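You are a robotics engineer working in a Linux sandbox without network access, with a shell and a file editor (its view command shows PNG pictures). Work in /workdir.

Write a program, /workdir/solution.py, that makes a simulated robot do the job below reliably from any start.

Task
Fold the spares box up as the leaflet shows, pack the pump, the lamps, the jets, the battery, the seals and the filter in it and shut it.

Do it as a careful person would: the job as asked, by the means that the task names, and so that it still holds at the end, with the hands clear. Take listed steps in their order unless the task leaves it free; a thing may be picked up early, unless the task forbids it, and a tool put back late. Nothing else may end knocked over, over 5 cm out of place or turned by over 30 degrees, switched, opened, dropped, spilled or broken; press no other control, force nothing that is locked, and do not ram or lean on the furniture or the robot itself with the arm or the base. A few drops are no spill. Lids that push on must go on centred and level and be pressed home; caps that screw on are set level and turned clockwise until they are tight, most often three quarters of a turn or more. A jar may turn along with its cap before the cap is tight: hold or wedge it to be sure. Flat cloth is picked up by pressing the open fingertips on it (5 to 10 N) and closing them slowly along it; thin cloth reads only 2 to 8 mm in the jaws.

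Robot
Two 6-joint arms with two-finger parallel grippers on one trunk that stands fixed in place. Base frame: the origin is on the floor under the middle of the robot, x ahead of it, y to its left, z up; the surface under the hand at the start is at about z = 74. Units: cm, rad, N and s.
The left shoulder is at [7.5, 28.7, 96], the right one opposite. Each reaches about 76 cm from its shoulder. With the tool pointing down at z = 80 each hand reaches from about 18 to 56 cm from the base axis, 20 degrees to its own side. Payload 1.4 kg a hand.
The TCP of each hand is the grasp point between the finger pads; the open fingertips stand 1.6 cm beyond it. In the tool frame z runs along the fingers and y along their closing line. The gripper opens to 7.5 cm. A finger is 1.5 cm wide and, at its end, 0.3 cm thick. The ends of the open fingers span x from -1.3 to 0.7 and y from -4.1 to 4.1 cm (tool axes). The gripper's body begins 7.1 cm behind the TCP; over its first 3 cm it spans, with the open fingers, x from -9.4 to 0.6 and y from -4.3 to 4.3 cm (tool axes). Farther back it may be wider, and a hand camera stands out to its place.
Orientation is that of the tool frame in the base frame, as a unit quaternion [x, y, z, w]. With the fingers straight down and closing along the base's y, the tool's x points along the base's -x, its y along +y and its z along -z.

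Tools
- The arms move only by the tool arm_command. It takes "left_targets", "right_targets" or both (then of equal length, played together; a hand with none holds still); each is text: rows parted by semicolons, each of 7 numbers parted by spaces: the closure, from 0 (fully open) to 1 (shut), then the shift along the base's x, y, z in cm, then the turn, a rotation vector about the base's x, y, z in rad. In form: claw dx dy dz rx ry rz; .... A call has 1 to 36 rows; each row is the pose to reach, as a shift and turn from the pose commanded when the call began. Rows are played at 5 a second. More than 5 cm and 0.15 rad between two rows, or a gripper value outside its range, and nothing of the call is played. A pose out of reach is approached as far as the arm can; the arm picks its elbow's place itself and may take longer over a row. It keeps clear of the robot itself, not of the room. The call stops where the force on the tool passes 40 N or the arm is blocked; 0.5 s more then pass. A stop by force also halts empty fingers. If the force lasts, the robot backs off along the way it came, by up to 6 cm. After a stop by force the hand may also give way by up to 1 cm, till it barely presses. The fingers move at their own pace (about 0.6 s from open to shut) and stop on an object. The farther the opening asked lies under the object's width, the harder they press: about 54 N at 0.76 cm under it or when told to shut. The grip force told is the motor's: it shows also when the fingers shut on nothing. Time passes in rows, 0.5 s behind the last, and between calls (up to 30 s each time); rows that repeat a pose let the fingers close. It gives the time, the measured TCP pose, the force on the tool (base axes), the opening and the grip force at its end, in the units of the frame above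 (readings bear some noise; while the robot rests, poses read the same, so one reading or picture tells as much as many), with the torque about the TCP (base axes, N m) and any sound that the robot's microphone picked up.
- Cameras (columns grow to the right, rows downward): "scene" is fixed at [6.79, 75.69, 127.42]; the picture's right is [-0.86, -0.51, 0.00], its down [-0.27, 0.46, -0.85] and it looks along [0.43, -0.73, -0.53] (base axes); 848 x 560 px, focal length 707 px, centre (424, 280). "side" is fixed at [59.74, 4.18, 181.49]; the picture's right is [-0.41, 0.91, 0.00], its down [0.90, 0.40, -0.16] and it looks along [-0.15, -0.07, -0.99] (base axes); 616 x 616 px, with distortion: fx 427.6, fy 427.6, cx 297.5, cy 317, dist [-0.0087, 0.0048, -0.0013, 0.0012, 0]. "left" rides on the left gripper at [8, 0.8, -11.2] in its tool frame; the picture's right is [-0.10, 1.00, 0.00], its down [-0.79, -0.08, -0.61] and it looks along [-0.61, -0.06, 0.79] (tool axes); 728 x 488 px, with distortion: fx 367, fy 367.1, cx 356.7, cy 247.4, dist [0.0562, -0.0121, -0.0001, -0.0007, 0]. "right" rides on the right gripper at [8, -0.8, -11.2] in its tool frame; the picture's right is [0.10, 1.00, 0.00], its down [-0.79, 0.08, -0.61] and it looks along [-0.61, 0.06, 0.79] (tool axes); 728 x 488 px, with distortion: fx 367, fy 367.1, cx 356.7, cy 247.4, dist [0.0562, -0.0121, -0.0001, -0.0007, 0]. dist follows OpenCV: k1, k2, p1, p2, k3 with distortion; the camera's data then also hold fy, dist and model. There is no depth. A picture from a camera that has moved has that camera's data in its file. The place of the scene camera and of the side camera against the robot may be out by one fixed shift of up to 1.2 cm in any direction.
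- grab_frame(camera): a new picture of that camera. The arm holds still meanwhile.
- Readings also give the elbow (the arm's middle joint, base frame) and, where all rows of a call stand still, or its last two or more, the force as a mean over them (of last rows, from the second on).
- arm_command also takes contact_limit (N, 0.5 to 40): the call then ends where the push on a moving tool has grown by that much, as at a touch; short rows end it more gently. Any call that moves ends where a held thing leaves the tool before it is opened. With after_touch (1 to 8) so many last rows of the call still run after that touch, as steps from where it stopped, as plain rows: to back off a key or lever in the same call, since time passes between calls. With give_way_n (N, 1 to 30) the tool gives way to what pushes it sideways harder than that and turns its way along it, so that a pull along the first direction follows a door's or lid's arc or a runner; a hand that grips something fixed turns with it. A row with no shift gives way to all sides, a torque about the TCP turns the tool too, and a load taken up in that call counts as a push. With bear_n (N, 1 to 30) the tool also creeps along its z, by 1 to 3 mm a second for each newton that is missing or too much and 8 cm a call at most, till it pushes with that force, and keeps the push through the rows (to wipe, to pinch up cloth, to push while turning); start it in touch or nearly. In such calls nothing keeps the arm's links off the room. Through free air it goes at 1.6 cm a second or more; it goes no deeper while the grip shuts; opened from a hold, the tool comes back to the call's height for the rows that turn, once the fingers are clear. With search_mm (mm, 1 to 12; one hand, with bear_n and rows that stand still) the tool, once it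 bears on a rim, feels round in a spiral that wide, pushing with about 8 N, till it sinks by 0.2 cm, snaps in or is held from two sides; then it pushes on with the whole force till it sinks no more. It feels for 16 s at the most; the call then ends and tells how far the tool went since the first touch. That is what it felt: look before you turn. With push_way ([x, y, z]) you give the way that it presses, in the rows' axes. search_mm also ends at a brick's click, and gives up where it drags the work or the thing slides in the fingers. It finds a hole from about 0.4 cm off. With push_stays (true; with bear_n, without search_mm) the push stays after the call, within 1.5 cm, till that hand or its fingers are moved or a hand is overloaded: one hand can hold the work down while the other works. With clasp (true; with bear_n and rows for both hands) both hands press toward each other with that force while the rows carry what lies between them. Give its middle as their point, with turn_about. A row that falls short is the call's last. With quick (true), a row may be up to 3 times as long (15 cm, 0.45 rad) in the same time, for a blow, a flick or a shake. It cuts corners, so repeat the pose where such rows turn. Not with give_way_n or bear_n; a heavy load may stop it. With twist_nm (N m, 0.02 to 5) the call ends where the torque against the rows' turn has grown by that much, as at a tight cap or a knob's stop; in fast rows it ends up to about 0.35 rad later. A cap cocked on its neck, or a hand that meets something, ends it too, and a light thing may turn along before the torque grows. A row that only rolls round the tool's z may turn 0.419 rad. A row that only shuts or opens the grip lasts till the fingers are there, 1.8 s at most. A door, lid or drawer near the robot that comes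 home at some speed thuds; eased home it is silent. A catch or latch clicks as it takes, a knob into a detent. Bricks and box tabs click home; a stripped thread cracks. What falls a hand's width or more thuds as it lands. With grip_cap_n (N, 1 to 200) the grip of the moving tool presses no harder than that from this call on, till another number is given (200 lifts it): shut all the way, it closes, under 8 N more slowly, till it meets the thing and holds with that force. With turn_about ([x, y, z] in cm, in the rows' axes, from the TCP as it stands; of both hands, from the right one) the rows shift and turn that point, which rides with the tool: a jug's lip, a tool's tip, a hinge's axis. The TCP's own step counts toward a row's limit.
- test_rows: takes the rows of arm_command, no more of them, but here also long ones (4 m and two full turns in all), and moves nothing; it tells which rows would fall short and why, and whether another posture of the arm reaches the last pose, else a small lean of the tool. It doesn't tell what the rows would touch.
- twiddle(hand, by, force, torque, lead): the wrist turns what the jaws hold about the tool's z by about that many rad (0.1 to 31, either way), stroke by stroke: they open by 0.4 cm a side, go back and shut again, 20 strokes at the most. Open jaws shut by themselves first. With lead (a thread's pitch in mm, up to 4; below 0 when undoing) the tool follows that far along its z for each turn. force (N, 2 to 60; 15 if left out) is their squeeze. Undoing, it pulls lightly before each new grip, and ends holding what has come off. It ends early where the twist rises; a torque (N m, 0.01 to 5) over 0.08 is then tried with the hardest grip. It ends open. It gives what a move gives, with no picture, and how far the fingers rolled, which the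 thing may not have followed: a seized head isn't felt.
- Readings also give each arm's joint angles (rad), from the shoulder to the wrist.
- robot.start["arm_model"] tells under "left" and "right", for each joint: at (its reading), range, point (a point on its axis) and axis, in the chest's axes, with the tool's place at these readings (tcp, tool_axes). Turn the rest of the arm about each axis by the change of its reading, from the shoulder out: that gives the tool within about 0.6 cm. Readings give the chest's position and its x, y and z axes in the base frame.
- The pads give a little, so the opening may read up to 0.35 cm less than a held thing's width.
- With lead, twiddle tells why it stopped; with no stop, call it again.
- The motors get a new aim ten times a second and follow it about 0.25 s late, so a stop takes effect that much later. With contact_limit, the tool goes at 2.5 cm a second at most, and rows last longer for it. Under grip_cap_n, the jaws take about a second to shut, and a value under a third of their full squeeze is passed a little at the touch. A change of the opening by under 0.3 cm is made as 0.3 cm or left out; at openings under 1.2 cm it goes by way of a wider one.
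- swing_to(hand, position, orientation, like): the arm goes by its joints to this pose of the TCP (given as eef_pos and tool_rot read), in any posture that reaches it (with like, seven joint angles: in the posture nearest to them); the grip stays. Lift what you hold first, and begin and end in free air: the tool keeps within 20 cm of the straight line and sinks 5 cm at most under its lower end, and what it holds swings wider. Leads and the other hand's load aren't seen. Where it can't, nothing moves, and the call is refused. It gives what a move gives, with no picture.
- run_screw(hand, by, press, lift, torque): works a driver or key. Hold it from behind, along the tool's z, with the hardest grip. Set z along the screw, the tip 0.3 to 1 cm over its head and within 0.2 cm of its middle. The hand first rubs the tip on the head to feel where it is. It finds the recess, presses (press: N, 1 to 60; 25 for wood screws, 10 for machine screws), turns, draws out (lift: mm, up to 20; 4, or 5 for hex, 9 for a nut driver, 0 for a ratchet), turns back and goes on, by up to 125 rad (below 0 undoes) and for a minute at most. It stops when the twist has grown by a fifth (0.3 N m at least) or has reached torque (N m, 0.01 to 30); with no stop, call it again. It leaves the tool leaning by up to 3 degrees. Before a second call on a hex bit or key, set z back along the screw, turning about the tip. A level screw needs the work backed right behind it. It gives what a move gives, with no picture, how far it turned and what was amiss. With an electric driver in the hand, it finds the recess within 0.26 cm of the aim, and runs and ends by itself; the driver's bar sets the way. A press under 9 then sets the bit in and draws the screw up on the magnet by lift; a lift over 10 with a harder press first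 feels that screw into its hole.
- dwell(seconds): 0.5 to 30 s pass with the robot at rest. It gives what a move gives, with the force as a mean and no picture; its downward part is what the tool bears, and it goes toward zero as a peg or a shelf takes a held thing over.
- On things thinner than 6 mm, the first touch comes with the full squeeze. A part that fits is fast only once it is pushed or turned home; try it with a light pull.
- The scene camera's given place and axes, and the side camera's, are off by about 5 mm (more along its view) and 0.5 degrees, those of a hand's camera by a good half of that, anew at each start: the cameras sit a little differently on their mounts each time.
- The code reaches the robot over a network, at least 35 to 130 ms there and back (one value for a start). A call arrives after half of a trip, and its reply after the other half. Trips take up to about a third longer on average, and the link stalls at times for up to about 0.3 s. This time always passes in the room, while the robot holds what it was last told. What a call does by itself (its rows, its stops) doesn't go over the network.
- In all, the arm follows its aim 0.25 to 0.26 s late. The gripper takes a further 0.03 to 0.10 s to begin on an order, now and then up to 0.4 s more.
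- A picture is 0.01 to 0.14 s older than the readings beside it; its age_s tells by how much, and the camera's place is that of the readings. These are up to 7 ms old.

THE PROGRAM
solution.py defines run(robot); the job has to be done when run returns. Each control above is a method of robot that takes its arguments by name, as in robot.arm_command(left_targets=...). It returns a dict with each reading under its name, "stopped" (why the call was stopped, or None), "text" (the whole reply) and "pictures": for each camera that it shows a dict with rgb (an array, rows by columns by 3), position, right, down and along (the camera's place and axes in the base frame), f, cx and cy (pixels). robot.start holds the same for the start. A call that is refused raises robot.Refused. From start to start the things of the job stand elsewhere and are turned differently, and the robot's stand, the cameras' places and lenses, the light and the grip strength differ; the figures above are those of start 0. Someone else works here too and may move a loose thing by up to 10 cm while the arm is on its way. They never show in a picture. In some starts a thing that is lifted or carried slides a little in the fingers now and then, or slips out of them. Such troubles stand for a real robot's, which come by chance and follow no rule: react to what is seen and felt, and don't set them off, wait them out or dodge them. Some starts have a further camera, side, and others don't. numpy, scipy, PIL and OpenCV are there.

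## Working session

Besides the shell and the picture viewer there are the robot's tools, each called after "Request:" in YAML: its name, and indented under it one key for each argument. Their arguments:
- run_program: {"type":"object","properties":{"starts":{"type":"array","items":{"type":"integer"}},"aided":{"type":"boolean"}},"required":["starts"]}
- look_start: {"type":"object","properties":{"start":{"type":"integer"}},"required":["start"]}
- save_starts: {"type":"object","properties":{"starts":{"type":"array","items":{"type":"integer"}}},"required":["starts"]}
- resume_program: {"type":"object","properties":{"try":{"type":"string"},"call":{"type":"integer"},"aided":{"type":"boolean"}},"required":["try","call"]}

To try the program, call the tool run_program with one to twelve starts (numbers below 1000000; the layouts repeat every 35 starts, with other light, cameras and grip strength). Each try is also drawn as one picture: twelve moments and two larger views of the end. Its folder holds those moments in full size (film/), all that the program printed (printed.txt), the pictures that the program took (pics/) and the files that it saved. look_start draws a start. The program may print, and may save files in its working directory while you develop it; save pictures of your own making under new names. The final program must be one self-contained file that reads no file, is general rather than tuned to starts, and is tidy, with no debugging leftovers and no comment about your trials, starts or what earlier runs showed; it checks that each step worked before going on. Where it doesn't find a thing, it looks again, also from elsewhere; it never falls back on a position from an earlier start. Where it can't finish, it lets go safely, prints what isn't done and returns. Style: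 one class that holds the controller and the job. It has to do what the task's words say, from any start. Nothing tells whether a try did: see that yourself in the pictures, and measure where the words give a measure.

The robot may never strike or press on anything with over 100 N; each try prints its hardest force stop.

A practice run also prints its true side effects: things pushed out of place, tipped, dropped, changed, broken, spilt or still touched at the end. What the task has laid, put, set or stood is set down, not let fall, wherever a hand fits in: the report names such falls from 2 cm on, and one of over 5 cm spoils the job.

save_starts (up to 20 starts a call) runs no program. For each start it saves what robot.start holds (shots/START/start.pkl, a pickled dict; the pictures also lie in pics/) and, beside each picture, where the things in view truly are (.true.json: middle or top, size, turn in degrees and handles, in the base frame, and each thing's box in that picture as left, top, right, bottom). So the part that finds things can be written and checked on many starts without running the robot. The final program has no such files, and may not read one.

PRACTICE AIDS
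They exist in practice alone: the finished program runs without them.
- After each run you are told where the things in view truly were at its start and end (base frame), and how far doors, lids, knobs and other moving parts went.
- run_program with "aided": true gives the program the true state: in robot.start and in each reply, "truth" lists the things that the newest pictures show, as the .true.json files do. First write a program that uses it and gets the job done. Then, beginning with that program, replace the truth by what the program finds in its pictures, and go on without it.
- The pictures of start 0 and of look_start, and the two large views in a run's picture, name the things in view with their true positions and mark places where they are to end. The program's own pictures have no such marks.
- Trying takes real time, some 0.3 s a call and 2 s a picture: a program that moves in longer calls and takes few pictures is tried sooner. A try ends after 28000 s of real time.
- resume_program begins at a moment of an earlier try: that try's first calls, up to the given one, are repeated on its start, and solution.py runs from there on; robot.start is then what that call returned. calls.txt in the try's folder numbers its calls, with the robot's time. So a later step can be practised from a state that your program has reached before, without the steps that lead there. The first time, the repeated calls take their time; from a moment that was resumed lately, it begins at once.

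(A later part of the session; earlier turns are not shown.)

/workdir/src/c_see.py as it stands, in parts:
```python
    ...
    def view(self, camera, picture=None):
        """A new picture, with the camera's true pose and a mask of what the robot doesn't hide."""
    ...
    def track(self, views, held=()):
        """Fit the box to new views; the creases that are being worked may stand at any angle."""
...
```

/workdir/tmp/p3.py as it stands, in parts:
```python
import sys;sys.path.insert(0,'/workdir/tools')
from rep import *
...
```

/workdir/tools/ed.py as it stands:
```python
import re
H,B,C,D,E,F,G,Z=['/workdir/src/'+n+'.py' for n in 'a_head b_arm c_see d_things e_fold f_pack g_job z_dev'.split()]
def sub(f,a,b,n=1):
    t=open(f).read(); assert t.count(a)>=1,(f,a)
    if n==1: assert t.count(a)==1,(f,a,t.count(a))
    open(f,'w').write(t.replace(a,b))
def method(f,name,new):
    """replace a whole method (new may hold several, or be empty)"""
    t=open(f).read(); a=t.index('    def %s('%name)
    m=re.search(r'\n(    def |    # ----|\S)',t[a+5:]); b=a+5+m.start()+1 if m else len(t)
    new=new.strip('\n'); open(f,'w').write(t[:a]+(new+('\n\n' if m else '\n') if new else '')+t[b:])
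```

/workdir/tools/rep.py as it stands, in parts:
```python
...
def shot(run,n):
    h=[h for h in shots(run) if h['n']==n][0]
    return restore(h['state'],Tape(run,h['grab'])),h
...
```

View /workdir/tmp/m.png

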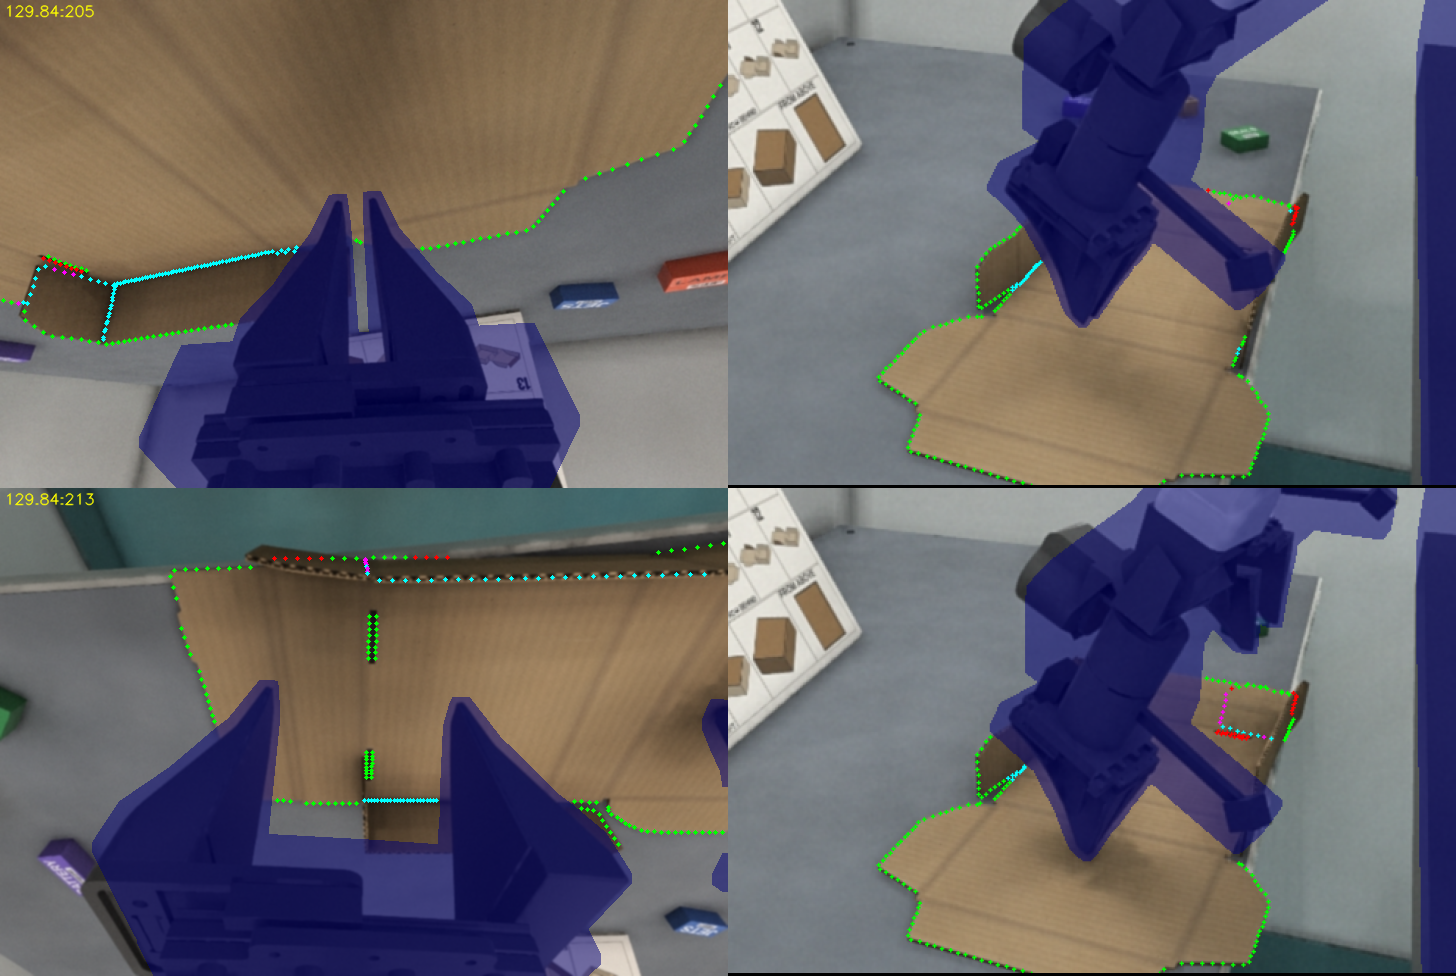

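```bash
cd /workdir && cat src/c_see.py
```

```text
    # ---------------------------------------------------------------- pictures

    def camera_pose(self, picture):
        return self.mirrored(pose(picture["position"], rotation_of([picture["right"], picture["down"], picture["along"]])))

    def view(self, camera, picture=None):
        """A new picture, with the camera's true pose and a mask of what the robot doesn't hide."""
        if picture is None:
            picture = self.robot.grab_frame(camera=self.limb(camera))["pictures"][self.limb(camera)]
        smooth = gaussian_filter(np.asarray(picture["rgb"], np.float32), (0.7, 0.7, 0))
        view = {"camera": camera, "rgb": smooth, "fx": picture["f"], "fy": self.mirror * picture.get("fy", picture["f"]),
                "cx": picture["cx"], "cy": picture["cy"], "dist": picture.get("dist", np.zeros(5)) * np.array([1, 1, self.mirror, 1, 1]),
                "warm": smooth[..., 0] - smooth[..., 2], "light": smooth.mean(2),
                "tint": np.log((smooth[..., 0] + 6) / (smooth[..., 2] + 6)), "told": self.camera_pose(picture)}
        if camera in HANDS:
            view["joints"] = self.solve(camera, view["told"] @ inverse(self.mount[camera]), self.joints(camera))[0]
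        self.place(view)
        view["clear"] = self.unhidden(view)
        return view

    def place(self, view):
        camera = view["camera"]
        if camera in HANDS:
            view["pose"] = self.real(camera, view["joints"]) @ self.mount[camera] @ self.lens_error[camera]
        else:
            view["pose"] = view["told"] @ self.lens_error[camera]

    def unhidden(self, view):
        lumps = [cuboid((-6, 16.6), (-41, 41), (84, 92))]
        for hand in HANDS:
            own = hand == view["camera"]
            joints = view["joints"] if own else self.joints(hand)
            parts = gripper_parts(self.width(hand))
            lumps += [apply(self.real(hand, joints), part) for part in (parts[:-1] if own else parts)]
            _, points, axes = self.forward(hand, joints)
            links = [*points[:5], points[4] + 6 * axes[4] * self.chain[hand]["sense"] * self.mirror]
            ball = cuboid((-3, 3), (-3, 3), (-3, 3))
            lumps += [np.vstack([a + ball, b + ball]) for a, b in zip(links, links[1:]) if not own]
        hidden = np.zeros(view["light"].shape, np.uint8)
        for lump in lumps:
            points = (lump[:, None, None] + np.linspace(0, 1, 5)[:, None] * (lump[None] - lump[:, None])[:, :, None])
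            points = points.reshape(-1, 3)
            points = points[apply(inverse(view["pose"]), points)[:, 2] > 1.0]
            if len(points) > 2:
                pixels = np.clip(project(view, points), -3000, 3000).astype(np.int32)
                cv2.fillConvexPoly(hidden, cv2.convexHull(pixels), 1)
        hidden = cv2.dilate(hidden, np.ones((11, 11) if view["camera"] in HANDS else (5, 5)))
        return (hidden == 0).astype(np.float32)

    def lens_shift(self, view):
        """How far a hand camera sits from its given place, by the outline of the open fingers."""
        hand, half = view["camera"], self.width(view["camera"]) / 2
        z = np.linspace(-3.5, 1.0, 10)
        thick = np.array([1.77, 1.57, 1.35, 1.15, 0.94, 0.76, 0.67, 0.58, 0.47, 0.39])
        deep = np.array([4.08, 3.68, 3.35, 3.03, 2.71, 2.44, 2.16, 1.76, 1.41, 0.9])
        lines = np.array([np.stack(np.broadcast_arrays(x, s * (half + y), z), 1)
                          for s in (1, -1) for x, y in ((0.6, thick), (-deep, 0))])
        level = np.log(view["light"] + 10)

        def seen(shift):
            return project({**view, "pose": self.mount[hand] @ pose(shift)}, lines)

        shift = np.zeros(3)
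        for reach in (20, 10, 4):
            pixels = seen(shift)
            normals = np.gradient(pixels, axis=1)[..., ::-1] * (1, -1)
            normals *= np.sign(normals * (pixels - pixels[[1, 0, 3, 2]]))[..., :1] / np.linalg.norm(normals, axis=2)[..., None]
            offsets = np.arange(-reach - 2, reach + 2.1, 0.5)
            values = sample(level, (pixels[:, :, None] + offsets[:, None] * normals[:, :, None]).reshape(40, -1, 2))
            found, height = peak(values[:, 4:] - values[:, :-4], offsets[2:-2])
            shift = least_squares(
                lambda x: np.r_[(((seen(x) - pixels) * normals).sum(2).ravel() - found)[height > 0.1] * 4 / reach, x / 0.4],
                shift, loss="soft_l1").x
        return shift

    # ---------------------------------------------------------------- the box in pictures

    def covered(self, frames, eye, points, margin):
        """For each point: whether card lies before it, and whether its ray meets card at all."""
        before, met = np.zeros(len(points), bool), np.zeros(len(points), bool)
        for name, frame in frames.items():
            back = inverse(frame)
            start, ends = apply(back, eye), apply(back, points)
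            rise = ends[:, 2] - start[2]
            share = (CARD / 2 - start[2]) / np.where(abs(rise) < 1e-9, 1e-9, rise)
            hit = within(PANELS[name][3], start + share[:, None] * (ends - start), margin) & (share > 0)
            met |= hit
            before |= hit & ((1 - share) * np.linalg.norm(ends - start, axis=1) > 0.25)
        return before, met

    def outline(self, view, box, folds, panels=None):
        """The edges of the box, or of some of its panels, that this view should show."""
        frames = panel_frames(box, folds)
        stack = np.array(list(frames.values()))[EDGES[:, 0].astype(int)]
        eye = view["pose"][:3, 3]
        middle = np.einsum("nij,nj->ni", stack[:, :3], np.c_[EDGES[:, 1:3], np.tile((CARD / 2, 1), (len(EDGES), 1))])
        outward = np.einsum("nij,nj->ni", stack[:, :3, :2], EDGES[:, 3:5])
        rays = (eye - middle) / np.linalg.norm(eye - middle, axis=1)[:, None]
        facing = (rays * stack[:, :3, 2]).sum(1)
        crease = EDGES[:, 5].astype(int)
        bend = np.where(crease >= 0, np.array([folds[name] for name in CREASES])[crease], 0.0)
        lit = (crease == -1) & ((rays * outward).sum(1) > 0) & (outward[:, 2] > 0.5)
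        points = middle + (np.sign(facing) * np.where(lit, -0.5, 1) * CARD / 2)[:, None] * stack[:, :3, 2]
        points -= (np.sign(facing) * CARD / 2 * np.tan(np.radians(np.clip(bend, 0, 100) / 2)))[:, None] * outward
        pixels = project(view, points)
        along = project(view, points + 0.05 * np.cross(outward, stack[:, :3, 2])) - pixels
        normals = np.c_[along[:, 1], -along[:, 0]] / (np.linalg.norm(along, axis=1)[:, None] + 1e-9)
        normals *= np.sign((normals * (project(view, points + 0.05 * outward) - pixels)).sum(1))[:, None]
        keep = (abs(facing) > 0.13) & ((crease < 0) | (bend > 35)) & (sample(view["clear"], pixels) > 0.99)
        keep &= (apply(inverse(view["pose"]), points)[:, 2] > 3) & (True if panels is None else panels[EDGES[:, 0].astype(int)])
        keep[keep] = ~self.covered(frames, eye, (points + lit[:, None] * 0.25 * outward)[keep], 0.1)[0]
        sideways = outward - (outward * rays).sum(1)[:, None] * rays
        beside = points + 0.55 * sideways / np.linalg.norm(sideways, axis=1)[:, None]
        free = crease == -2
        free[keep] |= ~self.covered(frames, eye, beside[keep], 0.0)[1]
        keep &= ~(free & (crease >= 0) & (facing > 0))
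        return {"panel": EDGES[keep, 0].astype(int), "local": np.einsum("nji,nj->ni", stack[keep, :3, :3], points[keep] - stack[keep, :3, 3]),
                "pixels": pixels[keep], "normals": normals[keep], "free": free[keep], "cut": crease[keep] < 0,
                "slot": crease[keep] == -2}

    def edge_strength(self, view, edges, reach):
        """How much each place along the edges' normals looks like the end of a card face."""
        offsets = np.arange(-reach - 3, reach + 3.1, 0.5)
        line = edges["pixels"][:, None] + offsets[:, None] * edges["normals"][:, None]
        warm, light, tint, clear = (sample(view[key], line) for key in ("warm", "light", "tint", "clear"))
        inner, outer = slice(4, -8), slice(8, -4)
        drop = (warm[:, inner] - warm[:, outer]) / (np.maximum(warm[:, :-12], 0) + 15)
        change = (light[:, inner] - light[:, outer]) / (light[:, :-12] + 15)
        shade = np.where(edges["cut"][:, None], np.maximum(change, -0.7 * change), abs(change))
        strength = np.where(edges["free"][:, None], drop, 2 * shade)
        strength *= (tint[:, :-12] > 0.22) & (clear[:, :-12] > 0.99) & (clear[:, 12:] > 0.99)
        return strength, offsets[6:-6]

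    def fit_box(self, views, box, folds, box_spread, fold_spread, view_spread, reaches, panels=None):
        """Fit the box's pose, its creases and the views' poses to the edges in the pictures.

        The spreads tell how far each may be off. Returns the box, the folds, the information
        matrix of all unknowns and the share of the expected edges that were found."""
        size = 6 + len(CREASES)
        spread = np.r_[box_spread, np.radians([fold_spread.get(name, 1.0) for name in CREASES]),
                       np.concatenate([view_spread(view) for view in views])]
        total, folds = np.zeros(len(spread)), dict(folds)
        for reach in reaches:
            found = []
            for view in views:
                edges = self.outline(view, box, folds, panels)
                near = reach if view["camera"] in HANDS else max(2, round(reach / 3))
                strength, offsets = self.edge_strength(view, edges, near)
                offset, height = peak(np.minimum(strength, 0.6 + 0.1 * strength) * (1 - 0.3 * (offsets / near) ** 2), offsets)
                edges["targets"] = edges["pixels"] + offset[:, None] * edges["normals"]
                edges["trust"] = np.where(edges["free"], 1.0 * (height > 0.2), 0.35 * (height > 0.13))
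                edges["trust"] *= ~edges["slot"] | (reach <= 5)
                edges["scale"] = max(0.6, near / 5)
                found.append(edges)
            for _ in range(3):
                frames = panel_frames(box, folds)
                stack = np.array(list(frames.values()))
                pivots = np.array([apply(frames[name], (*PANELS[name][1], CARD / 2)) for name in CREASES])
                axes = np.array([frames[name][:3, :2] @ PANELS[name][2] for name in CREASES])
                normal, pull, hits, expected = np.diag(spread ** -2.0), total / spread ** 2, [], []
                for k, (view, edges) in enumerate(zip(views, found)):
                    frame = stack[edges["panel"]]
                    points = np.einsum("nij,nj->ni", frame[:, :3, :3], edges["local"]) + frame[:, :3, 3]
                    pixels = project(view, points)
                    miss = ((pixels - edges["targets"]) * edges["normals"]).sum(1)
                    grade = np.stack([((project(view, points + 0.01 * axis) - pixels) * edges["normals"]).sum(1) / 0.01
                                      for axis in np.eye(3)], 1)
                    slope = np.zeros((len(points), len(spread)))
                    slope[:, :6] = np.c_[grade, np.cross(points - box[:3, 3], grade)]
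                    slope[:, 6:size] = (np.cross(axes, points[:, None] - pivots) * grade[:, None]).sum(2) * CARRIES[edges["panel"]]
                    slope[:, size + 6 * k:size + 6 * k + 6] = -np.c_[grade, np.cross(points - self.pivot(view), grade)]
                    weight = edges["trust"] / (1 + (miss / edges["scale"]) ** 2) / (2.5 * edges["scale"]) ** 2
                    normal += slope.T @ (slope * weight[:, None])
                    pull += slope.T @ (weight * miss)
                    hits.append((edges["free"] & (edges["trust"] > 0) & (abs(miss) < 1.5)).sum())
                    expected.append(edges["free"].sum())
                step = -np.linalg.solve(normal, pull)
                total += step
                box = about(box[:3, 3], step[:6]) @ box
                folds = {name: folds[name] + np.degrees(step[6 + k]) for k, name in enumerate(CREASES)}
                for k, view in enumerate(views):
                    view["pose"] = about(self.pivot(view), step[size + 6 * k:size + 6 * k + 6]) @ view["pose"]
        return {"box": box, "folds": folds, "information": normal, "hits": sum(hits), "share": sum(hits) / (sum(expected) + 1),
                "first share": (hits[0] + 5) / (expected[0] + 5)}

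    def pivot(self, view):
        """The point about which a view's pose is least sure to turn: a hand's TCP, or the camera."""
        if view["camera"] in HANDS:
            return (view["pose"] @ inverse(self.mount[view["camera"]]))[:3, 3]
        return view["pose"][:3, 3]

    # ---------------------------------------------------------------- finding the blank, calibration

    def top_view(self, view, key, grid):
        pixels = project(view, grid)
        seen = (sample(view["clear"], pixels) > 0.99) & (apply(inverse(view["pose"]), grid)[..., 2] > 1)
        return sample(view[key], pixels), seen

    def find_box(self, views, yaws, folds):
        """The box's rough pose: its shape, as each camera would see it, is slid and turned over the card-coloured places."""
        cell = 0.75
        grid = table_grid(np.arange(-15, 105, cell), np.arange(-75, 75, cell), TABLE + CARD)
        span = np.arange(-49, 50) * cell
        votes = []
        for view in views:
            tint, seen = self.top_view(view, "tint", grid)
            votes.append((seen * np.clip((tint - 0.27) / 0.12, -1, 1) * (tint < 0.95)).astype(np.float32))
        flat = max(map(abs, folds.values())) < 5
        best = (-np.inf, None)
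        for yaw in yaws:
            frames = panel_frames(pose(self.box[:3, 3], rot("z", yaw)), folds)
            points = table_grid(span, span, CARD).reshape(-1, 3) + self.box[:3, 3]
            scores = 0
            for view, vote in [(views[0], sum(votes))] if flat else zip(views, votes):
                shape = self.covered(frames, view["pose"][:3, 3], points, 0.2)[1].reshape(99, 99).astype(np.float32)
                scores = scores + cv2.matchTemplate(vote, shape, cv2.TM_CCORR)
            i, j = np.unravel_index(scores.argmax(), scores.shape)
            if scores[i, j] > best[0]:
                best = (scores[i, j], pose(grid[i + 49, j + 49] - (0, 0, CARD), rot("z", yaw)))
        return best[1] if best[0] * cell ** 2 > 250 else None

    def scan_folds(self, views, box, folds, name):
        """The angles of a crease, and of the creases that go with it, that agree best with the pictures."""
        coarse = np.arange(0, 97, 6.0)
        options = {"front": [{"front": a, "top": b, "inner": b} for a in coarse for b in coarse],
                   "back": [{"back": a, "lid": b} for a in coarse for b in coarse]}
        options = options.get(name, [{name: a} for a in (np.arange(30, 98.0) if name == "lid" else np.arange(0, 124, 3.0))])
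        moved = CARRIES[:, CREASES.index(name)]
        scores = np.array([-0.02 * sum(abs(angle - folds[key]) for key, angle in option.items()) for option in options])

        def parts(option, wanted):
            return {key: frame for (key, frame), taken in zip(panel_frames(box, {**folds, **option}).items(), wanted) if taken}

        for view in views:
            eye = view["pose"][:3, 3]
            crease = apply(parts({}, moved)[name], (*PANELS[name][1], 0))
            span = np.linspace(-24, 24, 61)
            points = table_grid(span, span, 0).reshape(-1, 3) @ view["pose"][:3, :3].T + crease
            tint, seen = self.top_view(view, "tint", points)
            seen &= ~self.covered(parts({}, ~moved), eye, points, 0.3)[1]
            points, votes = points[seen], 0.3 * np.clip((tint[seen] - 0.27) / 0.12, -1, 1)
            scores += [votes[self.covered(parts(option, moved), eye, points, 0.0)[1]].sum() for option in options]
        for k in np.argsort(-scores)[:45]:
            for view in views:
                edges = self.outline(view, box, {**folds, **options[k]}, moved)
                strength, _ = self.edge_strength(view, edges, 4 if view["camera"] in HANDS else 1)
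                scores[k] += 100 + (np.clip(strength.max(1, initial=0), 0, 0.45) - 0.17).sum()
        return options[scores.argmax()]

    def track(self, views, held=()):
        """Fit the box to new views; the creases that are being worked may stand at any angle."""
        def doubt(view):
            return np.repeat((0.3, 0.01) if view["camera"] in HANDS else (0.03, 0.0004), 3)

        def adopt(state):
            for view, frame in zip(views, state["poses"]):
                view["pose"] = frame
            return state

        def fit(state, reaches, loose, panels):
            spread = {name: 6.0 if name in loose else 0.02 if name in (*self.locked, *held) else 3.0 for name in CREASES}
            adopt(state)
            result = self.fit_box(views, state["box"], state["folds"], (1.5, 1.5, 0.02, 0.001, 0.001, 0.08), spread, doubt, reaches, panels)
            return {**result, "poses": [view["pose"] for view in views]}

        def better(*results):
            return adopt(max(results, key=lambda result: result["hits"]))

        sure = ~CARRIES[:, [CREASES.index(name) for name in self.working]].any(1)
        expected = {"box": self.box, "folds": self.folds, "poses": [view["pose"] for view in views]}
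        rough = fit(expected, (45, 30, 18, 10, 5), (), sure)
        for guess in [{}] + [guess for name in self.working for guess in GUESSES.get(name, ())]:
            if rough["share"] < 0.55:
                state = adopt({**expected, "folds": {**self.folds, **guess}})
                state["box"] = self.find_box(views, heading(self.box) + np.arange(-48, 49, 4), state["folds"])
                rough = adopt(rough) if state["box"] is None else better(rough, fit(state, (30, 18, 10, 5), (), sure))
        loose = {}
        for name in self.working:
            loose.update(self.scan_folds(views, rough["box"], {**rough["folds"], **loose}, name))
        rough["folds"].update(loose)
        fine = fit(rough, (18, 10, 5, 3) if loose.keys() & {"top", "lid"} else (10, 5, 3), loose, None)
        return fine if fine["first share"] > 0.8 else better(fine, fit(rough, (30, 18, 10, 5, 3), loose, None))

    def look(self, hand, held=()):
        """Measure the box, its creases other than the held ones, and where this hand truly is beside it."""
        self.take_stock(hand)
        for attempt, needed in enumerate((0.5, 0.48, 0.45, 0.35)):
            self.drift[hand] = np.eye(4)
            views = [self.view(camera) for camera in (hand, *self.fixed[:attempt + 1])]
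            told = views[0]["pose"]
            fit = self.track(views, held)
            if fit["share"] > needed and fit["first share"] > needed - 0.15 and fit["hits"] > 40:
                self.box, self.folds = pose((*fit["box"][:2, 3], TABLE), rot("z", heading(fit["box"]))), fit["folds"]
                self.drift[hand], self.watcher = views[0]["pose"] @ inverse(told), hand
                return views
            if attempt == 1:
                self.move(hand, self.above(hand, self.aim(hand), 8))
            elif attempt == 2:
                self.move(hand, self.overlook(hand))
            self.rest(1)
        raise Unfinished("the box can't be made out")

    def overlook(self, hand, height=25):
        """A pose from which a hand's camera sees the box."""
        way = 1 if hand == "right" else -1
        return pose((np.clip(self.box[0, 3] - 2, 34, 40), -14 * way + 6, TABLE + height), rot("z", 55 * way) @ DOWN)

    def locate_view(self, view):
        """A view's pose against the flat blank, with its information matrix, or None."""
        for search in (False, True):
            box = self.find_box([view], heading(self.box) + np.arange(-12, 13, 3), self.folds) if search else self.box
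            if box is not None:
                moved = dict(view)
                fit = self.fit_box([moved], box, self.folds, np.full(6, 1e-5), dict.fromkeys(CREASES, 0.01),
                                   lambda _: np.repeat((1.5, 0.06), 3), (60, 45, 30, 20, 12, 7, 4, 3, 3))
                if fit["share"] > 0.6 and fit["hits"] > 50:
                    return {**moved, "in box": inverse(box) @ moved["pose"], "information": fit["information"][-6:, -6:]}
        return None

    def calibrate(self, sightings):
        """Find the arms' and the fixed cameras' errors, and the blank's pose, from views of the blank."""
        spread = np.r_[5, 5, 0.2, np.tile(np.repeat((0.03, 0.05, 0.02, 1.5), 3), 2),
                       np.tile([0.9, 0.9, 0.9, 0.008, 0.008, 0.008], len(self.fixed))]
        first = self.box
        for hand in HANDS:
            self.drift[hand] = np.eye(4)
        roots = []
        for view in sightings:
            play = np.r_[np.full(3, 0.12), np.full(3, 0.004)] if view["camera"] in HANDS else np.full(6, 1e-4)
            roots.append(np.linalg.cholesky(np.linalg.inv(np.linalg.inv(view["information"]) + np.diag(play ** 2))).T)

        def residuals(x):
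            self.box = about(first[:3, 3], np.r_[x[:2], 0, 0, 0, x[2]]) @ first
            for k, hand in enumerate(HANDS):
                self.arm_error[hand] = x[3 + 12 * k:15 + 12 * k]
            for k, camera in enumerate(self.fixed):
                self.lens_error[camera] = about(np.zeros(3), x[27 + 6 * k:33 + 6 * k])
            result = [x / spread]
            for view, root in zip(sightings, roots):
                self.place(view)
                measured = {**view, "pose": self.box @ view["in box"]}
                result.append(root @ np.r_[self.pivot(measured) - self.pivot(view), gap(measured["pose"], view["pose"])[3:]])
            return np.concatenate(result)

        rough = least_squares(residuals, np.zeros(len(spread)), x_scale=spread, max_nfev=8)
        best = least_squares(residuals, rough.x, x_scale=spread, loss="soft_l1", f_scale=2.0, max_nfev=12)
        return residuals(best.x)[len(spread):].reshape(-1, 6)

    def survey_poses(self, hand):
        """Poses of many kinds from which a hand's camera sees the blank and the table beside it."""
        way = 1 if hand == "right" else -1
        middle = np.clip(apply(self.box, (-3, 5, 0)), (34, -5, TABLE), (39, 5, TABLE))
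        stances = [(0, -8, 18, 0, 0), (0, -8, 12, 40, 0), (2, -2, 9, 90, 0), (8, -5, 9, 80, 25), (-3, -3, 9, 50, 25),
                   (-2, -5, 9, 0, 0), (0, -18, 9, 90, 0), (12, -26, 14, 50, 25), (2, -38, 16, 55, 0)]
        poses = [pose(middle + (x, way * y, z), rot("z", way * turn) @ rot("y", -lean) @ DOWN) for x, y, z, turn, lean in stances]
        return [target for target in poses if self.reaches(hand, target)]

    def find_blank(self):
        self.move_both({hand: [0, self.home(hand)] for hand in HANDS})
        for hand in (None, *HANDS):
            if hand:
                self.move(hand, self.overlook(hand))
            box = self.find_box([self.view(camera) for camera in (*HANDS, *self.fixed)], np.arange(0, 360, 4), self.folds)
            if hand:
                self.park(hand)
            if box is not None:
                self.box = box
                return
        raise Unfinished("the blank isn't to be seen")

    def survey(self):
        """Find the blank, the table and the cartons, and set the arms and cameras right by the blank."""
        self.find_blank()
        if abs(heading(self.box)) > 90:
            self.swap_sides()
        for _ in range(3):
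            views = [self.view(camera) for camera in (*self.fixed, *HANDS)]
            first = self.locate_view(views[0])
            for hand in HANDS:
                for target in self.survey_poses(hand):
                    self.move(hand, target)
                    views.append(self.view(hand))
                self.park(hand)
                shifts = [self.lens_shift(view) for view in views if view["camera"] == hand]
                self.lens_error[hand] = pose(np.median(shifts, 0))
            last = self.locate_view(self.view("scene"))
            if first and last and np.linalg.norm(apply(last["in box"] @ inverse(first["in box"]), (0, 0, 0))) < 1.0:
                sightings = [sighting for sighting in map(self.locate_view, views) if sighting]
                if all(sum(sighting["camera"] == hand for sighting in sightings) >= 4 for hand in HANDS):
                    break
            self.find_blank()
        else:
            raise Unfinished("the blank can't be measured")
        self.calibrate(sightings)
        for view in views:
            self.place(view)
        self.table = self.find_table(views)
        self.note_cartons(views)
```

```bash
cd /workdir && cat tools/rep.py; cat src/g_job.py; cat src/z_dev.py
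```

```text
"""replay helpers: load(run, ck) -> job ; shot(run, n) -> job ready to repeat the look at call n"""
import sys,os,json,glob,pickle,numpy as np,cv2
from PIL import Image
os.chdir('/workdir/tmp')
np.set_printoptions(precision=2,suppress=True,linewidth=200)
exec(''.join(open(f).read() for f in sorted(glob.glob('/workdir/src/[a-h]_*.py'))))
def rdir(run):
    n,_,st=str(run).partition('.');return glob.glob('/workdir/runs/%03d_start%s'%(int(n),st or '*'))[0]
class Tape:
    class Refused(Exception): pass
    def __init__(s,run,k=0):
        R=rdir(run);n=pickle.load(open(R+'/shots.pkl','rb'))['grabs']
        F=sorted(glob.glob(R+'/pics/*.png'),key=lambda f:int(f.split('/')[-1].split('_')[0]))
        s.files=F[len(F)-n:];s.k=k
        st=int(R.split('start')[-1]);p=f'/workdir/shots/{st}/start.pkl'
        if os.path.exists(p): s.start=pickle.load(open(p,'rb'))
    def grab_frame(s,camera):
        f=s.files[s.k];s.k+=1;assert f.endswith(camera+'.png'),(f,camera)
        d=json.load(open(f[:-4]+'.json'));d['rgb']=np.array(Image.open(f).convert('RGB'));return {'pictures':{camera:d}}
    def arm_command(s,**k): raise RuntimeError('would move')
def restore(raw,robot):
    s=SparesBoxJob.__new__(SparesBoxJob);s.__dict__.update(pickle.loads(raw));s.robot=robot
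    s.arm_error={h:np.r_[e,np.zeros(12-len(e))] for h,e in s.arm_error.items()};return s
def load(run,ck='end'): return restore(open(f'{rdir(run)}/ck_{ck}.pkl','rb').read(),Tape(run))
def shots(run): return pickle.load(open(rdir(run)+'/shots.pkl','rb'))['shots']
def shot(run,n):
    h=[h for h in shots(run) if h['n']==n][0]
    return restore(h['state'],Tape(run,h['grab'])),h
def overlay(s,v,box,folds):
    im=v['rgb'][...,::-1].astype(np.uint8).copy()
    im[v['clear']<0.5]=im[v['clear']<0.5]//2+np.array([60,0,0],np.uint8)
    e=s.outline(v,box,folds)
    if len(e['pixels']):
        st,_=s.edge_strength(v,e,2);st=st.max(1)
        for p,f,k in zip(e['pixels'],e['free'],st):
            cv2.circle(im,(int(round(p[0])),int(round(p[1]))),2 if v['camera'] in HANDS else 1,((0,255,0) if k>0.2 else (0,0,255)) if f else ((255,255,0) if k>0.13 else (255,0,255)),-1)
    return im
def side_by_side(ims,name='m'):
    h=max(i.shape[0] for i in ims)
    cv2.imwrite(f'/workdir/tmp/{name}.png',np.hstack([cv2.copyMakeBorder(i,0,h-i.shape[0],0,0,0) for i in ims]))
if __name__=='__main__':
    s,h=shot(sys.argv[1],int(sys.argv[2]));kind,hand,*unsure=h['call']
    s.drift[hand]=np.eye(4);views=[s.view(c) for c in (hand,'scene')]
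    s.working=tuple(unsure);f=s.track(views);print(unsure,f['share'],f['hits'],f['box'][:2,3],heading(f['box']),'true',h.get('true box',np.eye(4))[:2,3])
    print({k:(round(s.folds[k]),round(v),h.get('true',{}).get(k)) for k,v in f['folds'].items() if abs(v)>3 or k in unsure})
    side_by_side([overlay(s,v,f['box'],f['folds']) for v in views])

    # ---------------------------------------------------------------- the job

    def steps(self):
        """The job in the leaflet's order; the sides are named as the leaflet names them."""
        yield "finding the blank and the cartons", self.survey
        yield "making room on the table", self.clear_table
        sides = ((self.mirror, "right"), (-self.mirror, "left"))
        for side, word in sides:
            yield f"the {word} side", partial(self.raise_flap, ("side", side))
            yield f"the {word} front ear", partial(self.fold_ear, ("front ear", side))
        yield "the front wall with its top and the inner wall", self.fold_front
        for side, word in sides:
            yield f"the {word} back ear", partial(self.fold_ear, ("back ear", side))
        for side, word in sides:
            yield f"the {word} wing", partial(self.raise_flap, ("wing", side))
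        yield "the lid's flap", self.fold_flap
        yield "the back wall", self.raise_back
        for name in CARTONS:
            yield f"packing the {name}", partial(self.pack, name)
        yield "seeing that all is packed", self.check_packing
        yield "shutting the lid", self.shut_lid

    def withdraw(self):
        """Let go of the work and take both hands clear of it."""
        for hand in HANDS:
            try:
                self.park(hand)
            except (Unfinished, self.robot.Refused) as trouble:
                print(f"The {hand} hand stays where it is: {trouble}")

    def attempt(self, step):
        """Do a step; if it fails, stand back, look at the box afresh and do it once more."""
        try:
            step()
        except (Unfinished, self.robot.Refused) as trouble:
            print(f"Once more, since {trouble}.")
            self.withdraw()
            if self.table is not None:
                self.travel("right", self.overlook("right", 18), 0)
                self.look("right")
            step()

    def run(self):
        steps = self.steps()
        for title, step in steps:
            try:
                self.attempt(step)
            except (Unfinished, self.robot.Refused) as trouble:
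                print(f"Stopped: {trouble}. Not done: {'; '.join([title] + [title for title, _ in steps])}.")
                break
        else:
            print("The box is folded, packed and shut.")
        self.withdraw()

# ======================================================================= development only
import pickle, base64, zlib, time, traceback, sys
np.set_printoptions(precision=2, suppress=True, linewidth=200)
_dbg = open("dbg.txt", "w")
def say(*a):
    print(*[round(float(x), 2) if isinstance(x, (float, np.floating)) else x for x in a], file=_dbg, flush=True)

KEYS = {"right side": ("side", 1), "left side": ("side", -1), "right front ear": ("front ear", 1), "left front ear": ("front ear", -1),
        "right back ear": ("back ear", 1), "left back ear": ("back ear", -1), "front wall": "front", "wall top": "top", "inner wall": "inner",
        "back wall": "back", "lid": "lid", "lid flap": "flap", "right lid wing": ("wing", 1), "left lid wing": ("wing", -1)}
def short(k):
    return k if isinstance(k, str) else {"side": "S", "front ear": "F", "back ear": "B", "wing": "W"}[k[0]] + "+-"[k[1] < 0]

class Spy:
    def __init__(s, robot, n=0):
        s._r, s.n, s.start, s.Refused, s.grabs, s.t = robot, n, robot.start, robot.Refused, 0, 0
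        s.truth = {t["name"]: t for t in robot.start.get("truth", [])}
        s.fresh = set(s.truth)
    def __getattr__(s, name):
        f = getattr(s._r, name)
        def call(**kw):
            s.n += 1
            try:
                r = f(**kw)
            except s.Refused as e:
                say("REFUSED", name, e); raise
            s.t = r.get("t", s.t)
            if name == "grab_frame":
                s.grabs += 1
                s.truth.update({t["name"]: t for t in r.get("truth", [])})
                s.fresh |= {t["name"] for t in r.get("truth", [])}
            else:
                s.fresh = set()
            for l in r["text"].split("\n"):
                if any(w in l for w in ("sound", "click", "hear", "thud", "short", "out of reach")): say("   !", s.n, l[:200])
            if r.get("stopped") and "contact_limit" not in kw: say("   ! stopped", s.n, s.where(), r["stopped"][:75].replace("the force on the tool passed its limit", "force").replace("stopped in ", ""), *[np.array(r[h + "_joint angles"])[JOINTS] for h in HANDS if h in r["stopped"][:40]])
            return r
        return call
    def where(s):
        f, names = sys._getframe(), []
        while f:
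            if f.f_code.co_name not in ("call", "where", "play", "move", "move_both", "logged"): names.append(f.f_code.co_name)
            f = f.f_back
        return "<".join(names[:3])

def traced(name):
    def logged(s, *a, **k):
        say(f" {s.robot.n} t={s.robot.t:.0f} {name}", *[short(x) for x in a if isinstance(x, (str, tuple)) and isinstance(x[0], str)])
        return getattr(SparesBoxJob, name)(s, *a, **k)
    return logged

class Dev(SparesBoxJob):
    SKIP = ("robot", "shots")
    def __init__(s, robot, state=None):
        s.done = 0
        if state is None:
            super().__init__(Spy(robot))
        else:
            d = pickle.loads(zlib.decompress(base64.b64decode(state)))
            s.robot = Spy(robot, d.pop("_n")); s.working = (); s.locked = (); s.__dict__.update(d)
            s.arm_error = {h: np.r_[e, np.zeros(12 - len(e))] for h, e in s.arm_error.items()}
            if s.done > 6:
                s.locked = [name for name in CREASES if _lineage(name)[-1] != "back" and name[0] != "back ear"]
                s.folds.update(dict.fromkeys(s.locked, 90.0))
        s.shots = []
    def state(s):
        d = {k: v for k, v in s.__dict__.items() if k not in s.SKIP}
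        d["reading"] = {k: v for k, v in s.reading.items() if k not in ("pictures", "truth")}
        d["_n"] = s.robot.n
        return pickle.dumps(d)
    def ck(s, name):
        open(f"ck_{name}.pkl", "wb").write(s.state())
    def true_box(s):
        b = s.robot.truth["spares box"]
        f = pose((*b["centre"][:2], TABLE), rot("z", b["yaw"]))
        return f if s.mirror > 0 else s.mirrored(f) @ pose(rotation=rot("z", 180))
    def true_folds(s, fresh=True):
        d = {KEYS[k[11:]]: t["now"] for k, t in s.robot.truth.items() if "now" in t and (k in s.robot.fresh or not fresh)}
        return {k if isinstance(k, str) else (k[0], k[1] * s.mirror): v for k, v in d.items()}
    def angles(s):
        return " ".join(f"{short(k)}={v:.0f}" for k, v in s.true_folds().items() if abs(v) > 0.5)
    def tell(s, hand, tag="", point=TIP):
        if tag.endswith("!"): s.pic(hand)
        back = inverse(s.box); at = apply(back @ s.real(hand), point)
        v = lambda a, d=1: ",".join(f"{x:.{d}f}" for x in a)
        say(f"    {s.robot.n}", tag, hand[0], v(at), "lag", v(apply(back @ s.aim(hand), point) - at),
            "F", v(back[:3, :3] @ (np.array(s.reading[s.limb(hand) + "_contact_force"]) * (1, s.mirror, 1)), 0), "w", s.width(hand), "|", s.angles())
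    verbose = ()
    def play(s, rows, **options):
        r = super().play(rows, **options)
        f, names = sys._getframe(), []
        while f:
            if f.f_code.co_name not in ("play", "move", "move_both", "logged"): names.append((f.f_code.co_name, f.f_lineno))
            f = f.f_back
        if names[0][0] in s.verbose:
            s.pic(s.eye or list(rows)[0])
            for hand in rows: s.tell(hand, "%s:%d" % names[0])
        return r
    eye = None
    def pic(s, camera):
        return s.robot.grab_frame(camera=s.limb(camera))
    def track(s, views, held=()):
        s.fit = super().track(views, held)
        if s.fit["share"] < 0.5: say("    weak fit", s.fit["share"], s.fit["hits"])
        return s.fit
    def look(s, hand, held=()):
        unsure = s.working
        shot = {"n": s.robot.n, "grab": s.robot.grabs, "call": ("look", hand, *unsure), "held": held, "state": s.state()}
        s.shots.append(shot); c = time.process_time()
        views = super().look(hand, held)
        line = f"  {shot['n']} look {hand[0]} ({s.box[0,3]:.1f},{s.box[1,3]:.1f},{heading(s.box):.0f}) sh {s.fit['first share']:.2f},{s.fit['share']:.2f}/{s.fit['hits']}"
        tip = apply(s.real(hand), TIP); d = tip - apply(inverse(s.drift[hand]), tip)
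        line += f" dr {d[0]:.1f},{d[1]:.1f},{d[2]:.1f}"
        true = s.true_folds(); shot["true"] = true
        if "spares box" in s.robot.fresh:
            e = gap(s.box, s.true_box()); shot["true box"] = s.true_box()
            line += f" err {e[0]:.1f},{e[1]:.1f},{np.degrees(e[5]):.1f}"
        names = [k for k in CREASES if k in unsure or abs(true.get(k, s.folds[k]) - s.folds[k]) > 4 or (k in ("top", "inner") and "front" in unsure) or (k == "lid" and "back" in unsure)]
        say(line, *[f"{short(k)}={s.folds[k]:.0f}" + (f"({true[k]:.0f})" if k in true else "") for k in names], f"cpu {time.process_time() - c:.1f}" * (time.process_time() - c > 4))
        return views
    def carton_error(s, name):
        c, t = s.cartons[name], s.robot.truth.get(name)
        text = f"{name}({c['pose'][0,3]:.1f},{c['pose'][1,3]:.1f}) m{c['misfit']:.2f}" + " edge" * (c["size"] != CARTONS[name][0])
        if t and name in s.robot.fresh:
            text += f" e({c['pose'][0,3] - t['centre'][0]:.1f},{c['pose'][1,3] - s.mirror * t['centre'][1]:.1f},{wrap(heading(c['pose']) - s.mirror * t['yaw'], 180):.0f})"
        return text
    def note_cartons(s, views, names=CARTONS):
        s.shots.append({"n": s.robot.n, "grab": s.robot.grabs - len(views), "call": ("note", [v["camera"] for v in views], list(names)), "state": s.state()})
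        seen = super().note_cartons(views, names)
        say(f"  {s.robot.n} see", *[s.carton_error(n) if n in seen else n + "?" for n in names])
        return seen
    def calibrate(s, sightings):
        r = super().calibrate(sightings)
        say("  calib", len(sightings), "res", np.linalg.norm(r, axis=1).round(1), "lens", *[s.lens_error[h][:3, 3] for h in HANDS])
        return r
    def find_table(s, views):
        r = super().find_table(views); say("  table", np.array(r), "mirror", s.mirror, "box", s.box[:2, 3], heading(s.box)); return r
    def close_in(s, name, into_box):
        p = super().close_in(name, into_box)
        say(f"  plan {name} {p['hand']} lean {np.degrees(np.arccos(min(1, -p['grip'][2, 2]))):.0f} span {p['span']:.1f} open {p['opening']:.1f} goal", p["goal"][:2, 3], "in" * s.in_box(p["goal"]))
        return p
    def steps(s):
        for k, (title, step) in enumerate(super().steps()):
            if k >= s.done:
                if k >= s.last: return
                s.done = k; s.ck(k); say(f"== {k} {title} call {s.robot.n} t {s.robot.t:.0f}")
                yield title, step
    last = 99
    def withdraw(s):
        if sys.exc_info()[1]: say("  ! withdraw:", sys.exc_info()[1])
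        super().withdraw()
    def exp(s):
        for title, step in s.steps():
            s.attempt(step)
        s.done += 1; s.ck(s.done); say(f"== {s.done} end call {s.robot.n} t {s.robot.t:.0f}")
        if s.last == 99: s.withdraw()
for _n in ("pry", "bend", "tilt", "roll_front", "slide", "carry", "lift_lid", "push_back_up", "lower_lid", "search"):
    setattr(Dev, _n, traced(_n))
```

```bash
cd /workdir && for s in 78 102 80 73 76 81 82 83 85 87 88; do echo "## $s: $(grep -c ' pry ' runs/129_start$s/dbg.txt) pries; $(grep -c 'carry' runs/129_start$s/dbg.txt) carries; $(grep -c ' tilt' runs/129_start$s/dbg.txt) tilts; $(grep -c 'bend ' runs/129_start$s/dbg.txt) bends"; grep -E "MODE|ease|withdraw|Unfinished" runs/129_start$s/dbg.txt | cut -c1-160; done; python3 tools/sum.py 129
```

```text
## 78: 14 pries; 6 carries; 1 tilts; 7 bends
  MODE 1 try 1 ease 0
## 102: 17 pries; 6 carries; 1 tilts; 6 bends
  MODE 3 try 1 ease 0
## 80: 14 pries; 4 carries; 1 tilts; 5 bends
  MODE 3 try 1 ease 0
## 73: 16 pries; 3 carries; 1 tilts; 4 bends
  MODE 2 try 1 ease 0
  MODE 2 try 2 ease 0
## 76: 18 pries; 3 carries; 1 tilts; 5 bends
  MODE 3 try 1 ease 0
## 81: 17 pries; 3 carries; 1 tilts; 8 bends
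  MODE 0 try 1 ease 0
## 82: 15 pries; 3 carries; 1 tilts; 4 bends
  MODE 1 try 1 ease 0
## 83: 20 pries; 4 carries; 1 tilts; 4 bends
  MODE 3 try 1 ease 0
## 85: 17 pries; 5 carries; 1 tilts; 6 bends
  MODE 1 try 1 ease 0
## 87: 15 pries; 4 carries; 1 tilts; 4 bends
  MODE 0 try 1 ease 0
## 88: 15 pries; 3 carries; 1 tilts; 6 bends
  MODE 2 try 1 ease 0
  MODE 2 try 2 ease 0
# 129_start102 | 0@0: T 32.5 -52.8 70.  m1 box 48.49 14.87 34.62 | 1@48: la>T ba>T | 2@77: p SL p p p b | 3@159: cy | 4@186: p cy p p b cy b | 5@260: | 6@276: t R (k, k) [reach] | 7@326: [reach] | 8@345: | 9@355: p p p p p b | 10@431: p cy p p b cy b | 11@513: p cy p L | 12@577: U | 13@591: pu | 14@608: la | 15@626: s? je>T je | 16@676: ba | 17@693: se | 18@709: fi>T fi | 19@737: | 20@740: D U | 21@784:
# 129_start73 | 0@0: T 27.3 -53.6 68.8 m1 box 42.62 11.91 1.13 | 1@48: se>T fi>T | 2@77: p SL p p b | 3@140: | 4@157: p p p p b cy | 5@223: | 6@239: t R (k, k) | 7@287: | 8@304: | 9@314: p p p b | 10@364: p p [STOP] p [STOP] [STOP] b cy | 11@427: p cy p p L | 12@508: U | 13@522: pu>T pu | 14@562: la | 15@578: je | 16@594: ba | 17@612: se se | 18@638: fi | 19@652: | 20@655: D U D U | 21@723:
# 129_start76 | 0@0: T 26.9 -63.2 60.4 m1 box 45.23 -2.43 32.88 | 1@48: la>T fi>T | 2@76: p SL SL p p p p p [reach] b | 3@212: | 4@233: p p p b | 5@281: | 6@301: t R [reach] (k, k) [reach] | 7@349: [reach] | 8@368: | 9@378: p p p p [STOP] b | 10@444: p cy [STOP] p [STOP] p b cy b | 11@521: p cy p L | 12@581: U | 13@595: pu | 14@613: la | 15@628: je | 16@648: ba | 17@664: se | 18@683: fi | 19@697: | 20@700: D U | 21@743:
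# 129_start78 | 0@0: T 22.1 -63.2 59.2 m1 box 44.5 -8.61 45.17 | 1@48: pu>T la>T fi>T | 2@87: p SL SL p p [STOP] b [STOP] b b cy | 3@189: | 4@209: p [reach] [reach] p [reach] [reach] [reach] [STOP] p cy [reach] [reach] b | 5@280: | 6@297: t cy R (k, k) | 7@356: cy | 8@383: | 9@393: p [blk] p p [blk] b | 10@437: p p p b cy | 11@502: p cy p L | 12@568: U | 13@582: pu | 14@605: la | 15@625: je | 16@644: ba | 17@661: se | 18@675: fi fi | 19@700: | 20@703: D U | 21@745:
# 129_start80 | 0@0: T 18.5 -58. 64.4 m1 box 35.38 1.51 -8.93 | 1@48: la>T [reach] ba>T | 2@75: p SL SL p p b | 3@152: | 4@174: p p p b b | 5@232: | 6@249: t R (k, k) | 7@300: | 8@317: | 9@327: p p p b | 10@372: p cy p p b cy | 11@446: p cy p L | 12@505: U | 13@519: pu>T pu | 14@547: la | 15@564: je | 16@584: ba ba | 17@610: se | 18@626: fi | 19@643: | 20@646: D U | 21@688:
# 129_start81 | 0@0: T 15.7 -63.6 59.2 m1 box 28.89 -7.72 6.68 | 1@48: pu>T je>T fi>T pu>T | 2@97: p SL SL p SL p p p [STOP] b b cy | 3@221: | 4@239: p p [STOP] p b b | 5@294: | 6@312: t R (k, k) | 7@361: | 8@379: | 9@389: p p p p b | 10@449: p p [STOP] p b cy b b | 11@523: p cy p L | 12@582: U | 13@596: pu | 14@612: la>T la | 15@645: je | 16@662: ba | 17@678: se | 18@693: fi | 19@710: | 20@713: D U | 21@755:
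# 129_start82 | 0@0: T 22.5 -69.2 53.6 m-1 box  49.71 -10.74 34.11 | 1@48: pu>T ba>T se>T | 2@86: p SL p p b | 3@144: | 4@162: p p p b | 5@216: cy | 6@243: t R (k, k) | 7@291: | 8@309: | 9@319: p [STOP] p p p b cy | 10@402: p cy p p b | 11@464: p p L | 12@516: U | 13@530: pu | 14@547: la | 15@571: je | 16@586: ba | 17@605: se | 18@626: fi | 19@642: | 20@647: D U | 21@689:
# 129_start83 | 0@0: T 26.9 -63.6 59.2 m-1 box 41.56 -6.22 11.2 | 1@48: pu>T se>T fi>T | 2@93: p SL p p SL p b | 3@182: | 4@198: p p p cy p p b | 5@291: cy | 6@321: t R (k, k) | 7@369: | 8@387: | 9@398: p p p p p b cy | 10@483: p cy p p p b | 11@552: p p L | 12@602: U | 13@616: pu | 14@635: la | 15@653: je>T je | 16@684: ba>T ba | 17@717: se | 18@734: fi | 19@752: | 20@757: D U | 21@799:
# 129_start84 | 0@0: T 27.7 -36.8 64.  m1 box 45.89 -4.23 14.29 | 1@48: pu>T | 2@61: p SL p p b | 3@125: | 4@142: p p p b cy | 5@203: | 6@220: t cy t t t t cy t t 
    ! withdraw: the inner wall's tabs don't catch
 t cy t t t cy t t t cy 
   <run_path>.Unfinished: the inner wall's tabs don't catch
# 129_start85 | 0@0: T 16.9 -67.6 54.4 m1 box  35.19 -16.12 -2.48 | 1@48: pu>T je>T se>T | 2@85: p SL p p p [STOP] b | 3@164: cy | 4@189: p p [STOP] p b b cy | 5@267: | 6@285: t R (k, k) | 7@335: cy | 8@362: | 9@372: p p p p p b | 10@445: p p p b cy b | 11@512: p cy p L | 12@570: U | 13@584: pu | 14@599: la | 15@613: je | 16@629: ba | 17@645: se | 18@663: fi | 19@678: | 20@681: D U | 21@723:
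# 129_start87 | 0@0: T 27.3 -58.4 64.8 m1 box 41.42 -5.63 -18.73 | 1@48: pu>T | 2@59: p SL p p p b | 3@137: cy | 4@163: p p p b | 5@210: | 6@226: t R [reach] (k, k) [reach] | 7@274: cy [reach] | 8@305: | 9@315: p p p [STOP] b | 10@362: p p p b cy | 11@423: p cy p L | 12@487: U | 13@501: pu | 14@519: la | 15@537: je | 16@554: ba | 17@574: se | 18@592: fi | 19@608: s? | 20@625: D U | 21@666:
# 129_start88 | 0@0: T 28.1 -53.6 69.2 m1 box 48.05 2.21 10.94 | 1@48: ba>T | 2@64: p SL p p [STOP] b b | 3@133: | 4@152: p p p b cy b | 5@220: | 6@238: t R (k, k) | 7@288: | 8@305: | 9@315: p p p p b | 10@377: p p p b cy | 11@438: p cy p L | 12@499: U | 13@513: pu | 14@529: la | 15@549: je | 16@565: ba | 17@585: se | 18@601: fi | 19@616: | 20@619: D U D U | 21@692:
```

```bash
cd /workdir && cp -r src old/ctx18a && cat > tmp/e1.py <<'E'
import glob,re
for f in sorted(glob.glob('/workdir/runs/1[12]*_start*/dbg.txt')):
    bad={}
    for l in open(f):
        for m in re.finditer(r'([FB][+-])=(-?\d+)\((-?\d+)\)',l):
            if abs(int(m[2])-int(m[3]))>14: bad.setdefault(m[1],[]).append((l.split()[0],m[2],m[3]))
    for k,v in bad.items(): print(f.split('/')[3],k,len(v),v[:3])
E
python3 tmp/e1.py
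```

```text
110_start28 F+ 1 [('169', '93', '-12')]
110_start29 B+ 1 [('355', '3', '-12')]
110_start30 B- 12 [('822', '71', '89'), ('824', '71', '89'), ('831', '70', '89')]
110_start33 B- 5 [('349', '67', '90'), ('356', '64', '91'), ('363', '63', '91')]
123_start47 B- 1 [('304', '62', '89')]
123_start53 F+ 1 [('137', '100', '85')]
123_start54 F+ 1 [('303', '91', '-12')]
123_start68 B- 1 [('329', '8', '-8')]
127_start72 F+ 1 [('178', '2', '-13')]
127_start73 F+ 1 [('161', '2', '-13')]
127_start74 F- 6 [('249', '115', '89'), ('253', '116', '89'), ('261', '116', '88')]
127_start76 F- 1 [('263', '-0', '89')]
127_start78 F+ 1 [('181', '95', '-12')]
127_start79 F+ 2 [('150', '62', '-12'), ('160', '94', '-12')]
127_start80 F+ 1 [('345', '92', '-11')]
129_start78 F+ 1 [('199', '9', '-10')]
129_start80 F+ 1 [('161', '92', '-13')]
129_start81 F+ 1 [('229', '3', '-13')]
129_start82 F- 1 [('152', '10', '-9')]
129_start83 B- 1 [('378', '15', '-6')]
129_start83 B+ 1 [('388', '2', '-13')]
129_start84 F- 24 [('213', '93', '-7'), ('218', '93', '-7'), ('222', '90', '-7')]
129_start85 F+ 1 [('179', '3', '-13')]
```

```bash
cd /workdir && cat > tmp/e2.py <<'E'
import sys;sys.path.insert(0,'/workdir/tools')
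from ed import *
sub(C,'''        options = options.get(name, [{name: a} for a in (np.arange(30, 98.0) if name == "lid" else np.arange(0, 124, 3.0))])''',
'''        fine = np.arange(30, 98.0) if name == "lid" else np.arange(-15 if name[0].endswith("ear") else 0, 124, 3.0)
        options = options.get(name, [{name: angle} for angle in fine])''')
E
python3 tmp/e2.py; cat > tmp/e3.py <<'E'
import sys;sys.path.insert(0,'/workdir/tools')
from rep import *
for n in (205,213,218,222,228,236,244,295):
    s,h=shot('129.84',n);kind,hand,*unsure=h['call']
    s.drift[hand]=np.eye(4)
    views=[s.view(c) for c in (hand,'scene')];s.working=(("front ear",-1),("front ear",1));pr=s.folds["front ear",-1]
    f=s.track(views,h.get('held',()))
    print(n,hand,round(f['first share'],2),round(f['share'],2),f['hits'],'prior',round(pr),[round(f['folds'][k]) for k in s.working],[h['true'].get(k) for k in s.working])
E
python3 tmp/e3.py
```

```text
205 left 0.83 0.93 238 prior -6 [-6, 88] [None, None]
213 right 0.92 0.91 279 prior 84 [-7, 97] [-6.9, None]
218 right 0.97 0.92 256 prior 93 [-7, 97] [-6.9, None]
222 right 0.9 0.87 308 prior 93 [-6, 87] [-6.9, 87.9]
228 right 0.94 0.87 305 prior 90 [-6, 86] [-6.8, 87.9]
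236 right 0.85 0.8 267 prior 89 [-6, 91] [-7.2, 87.8]
244 right 0.95 0.81 271 prior 90 [-7, 91] [-7.2, 87.7]
295 right 0.93 0.89 357 prior 91 [-7, 88] [-7.2, 87.4]
```

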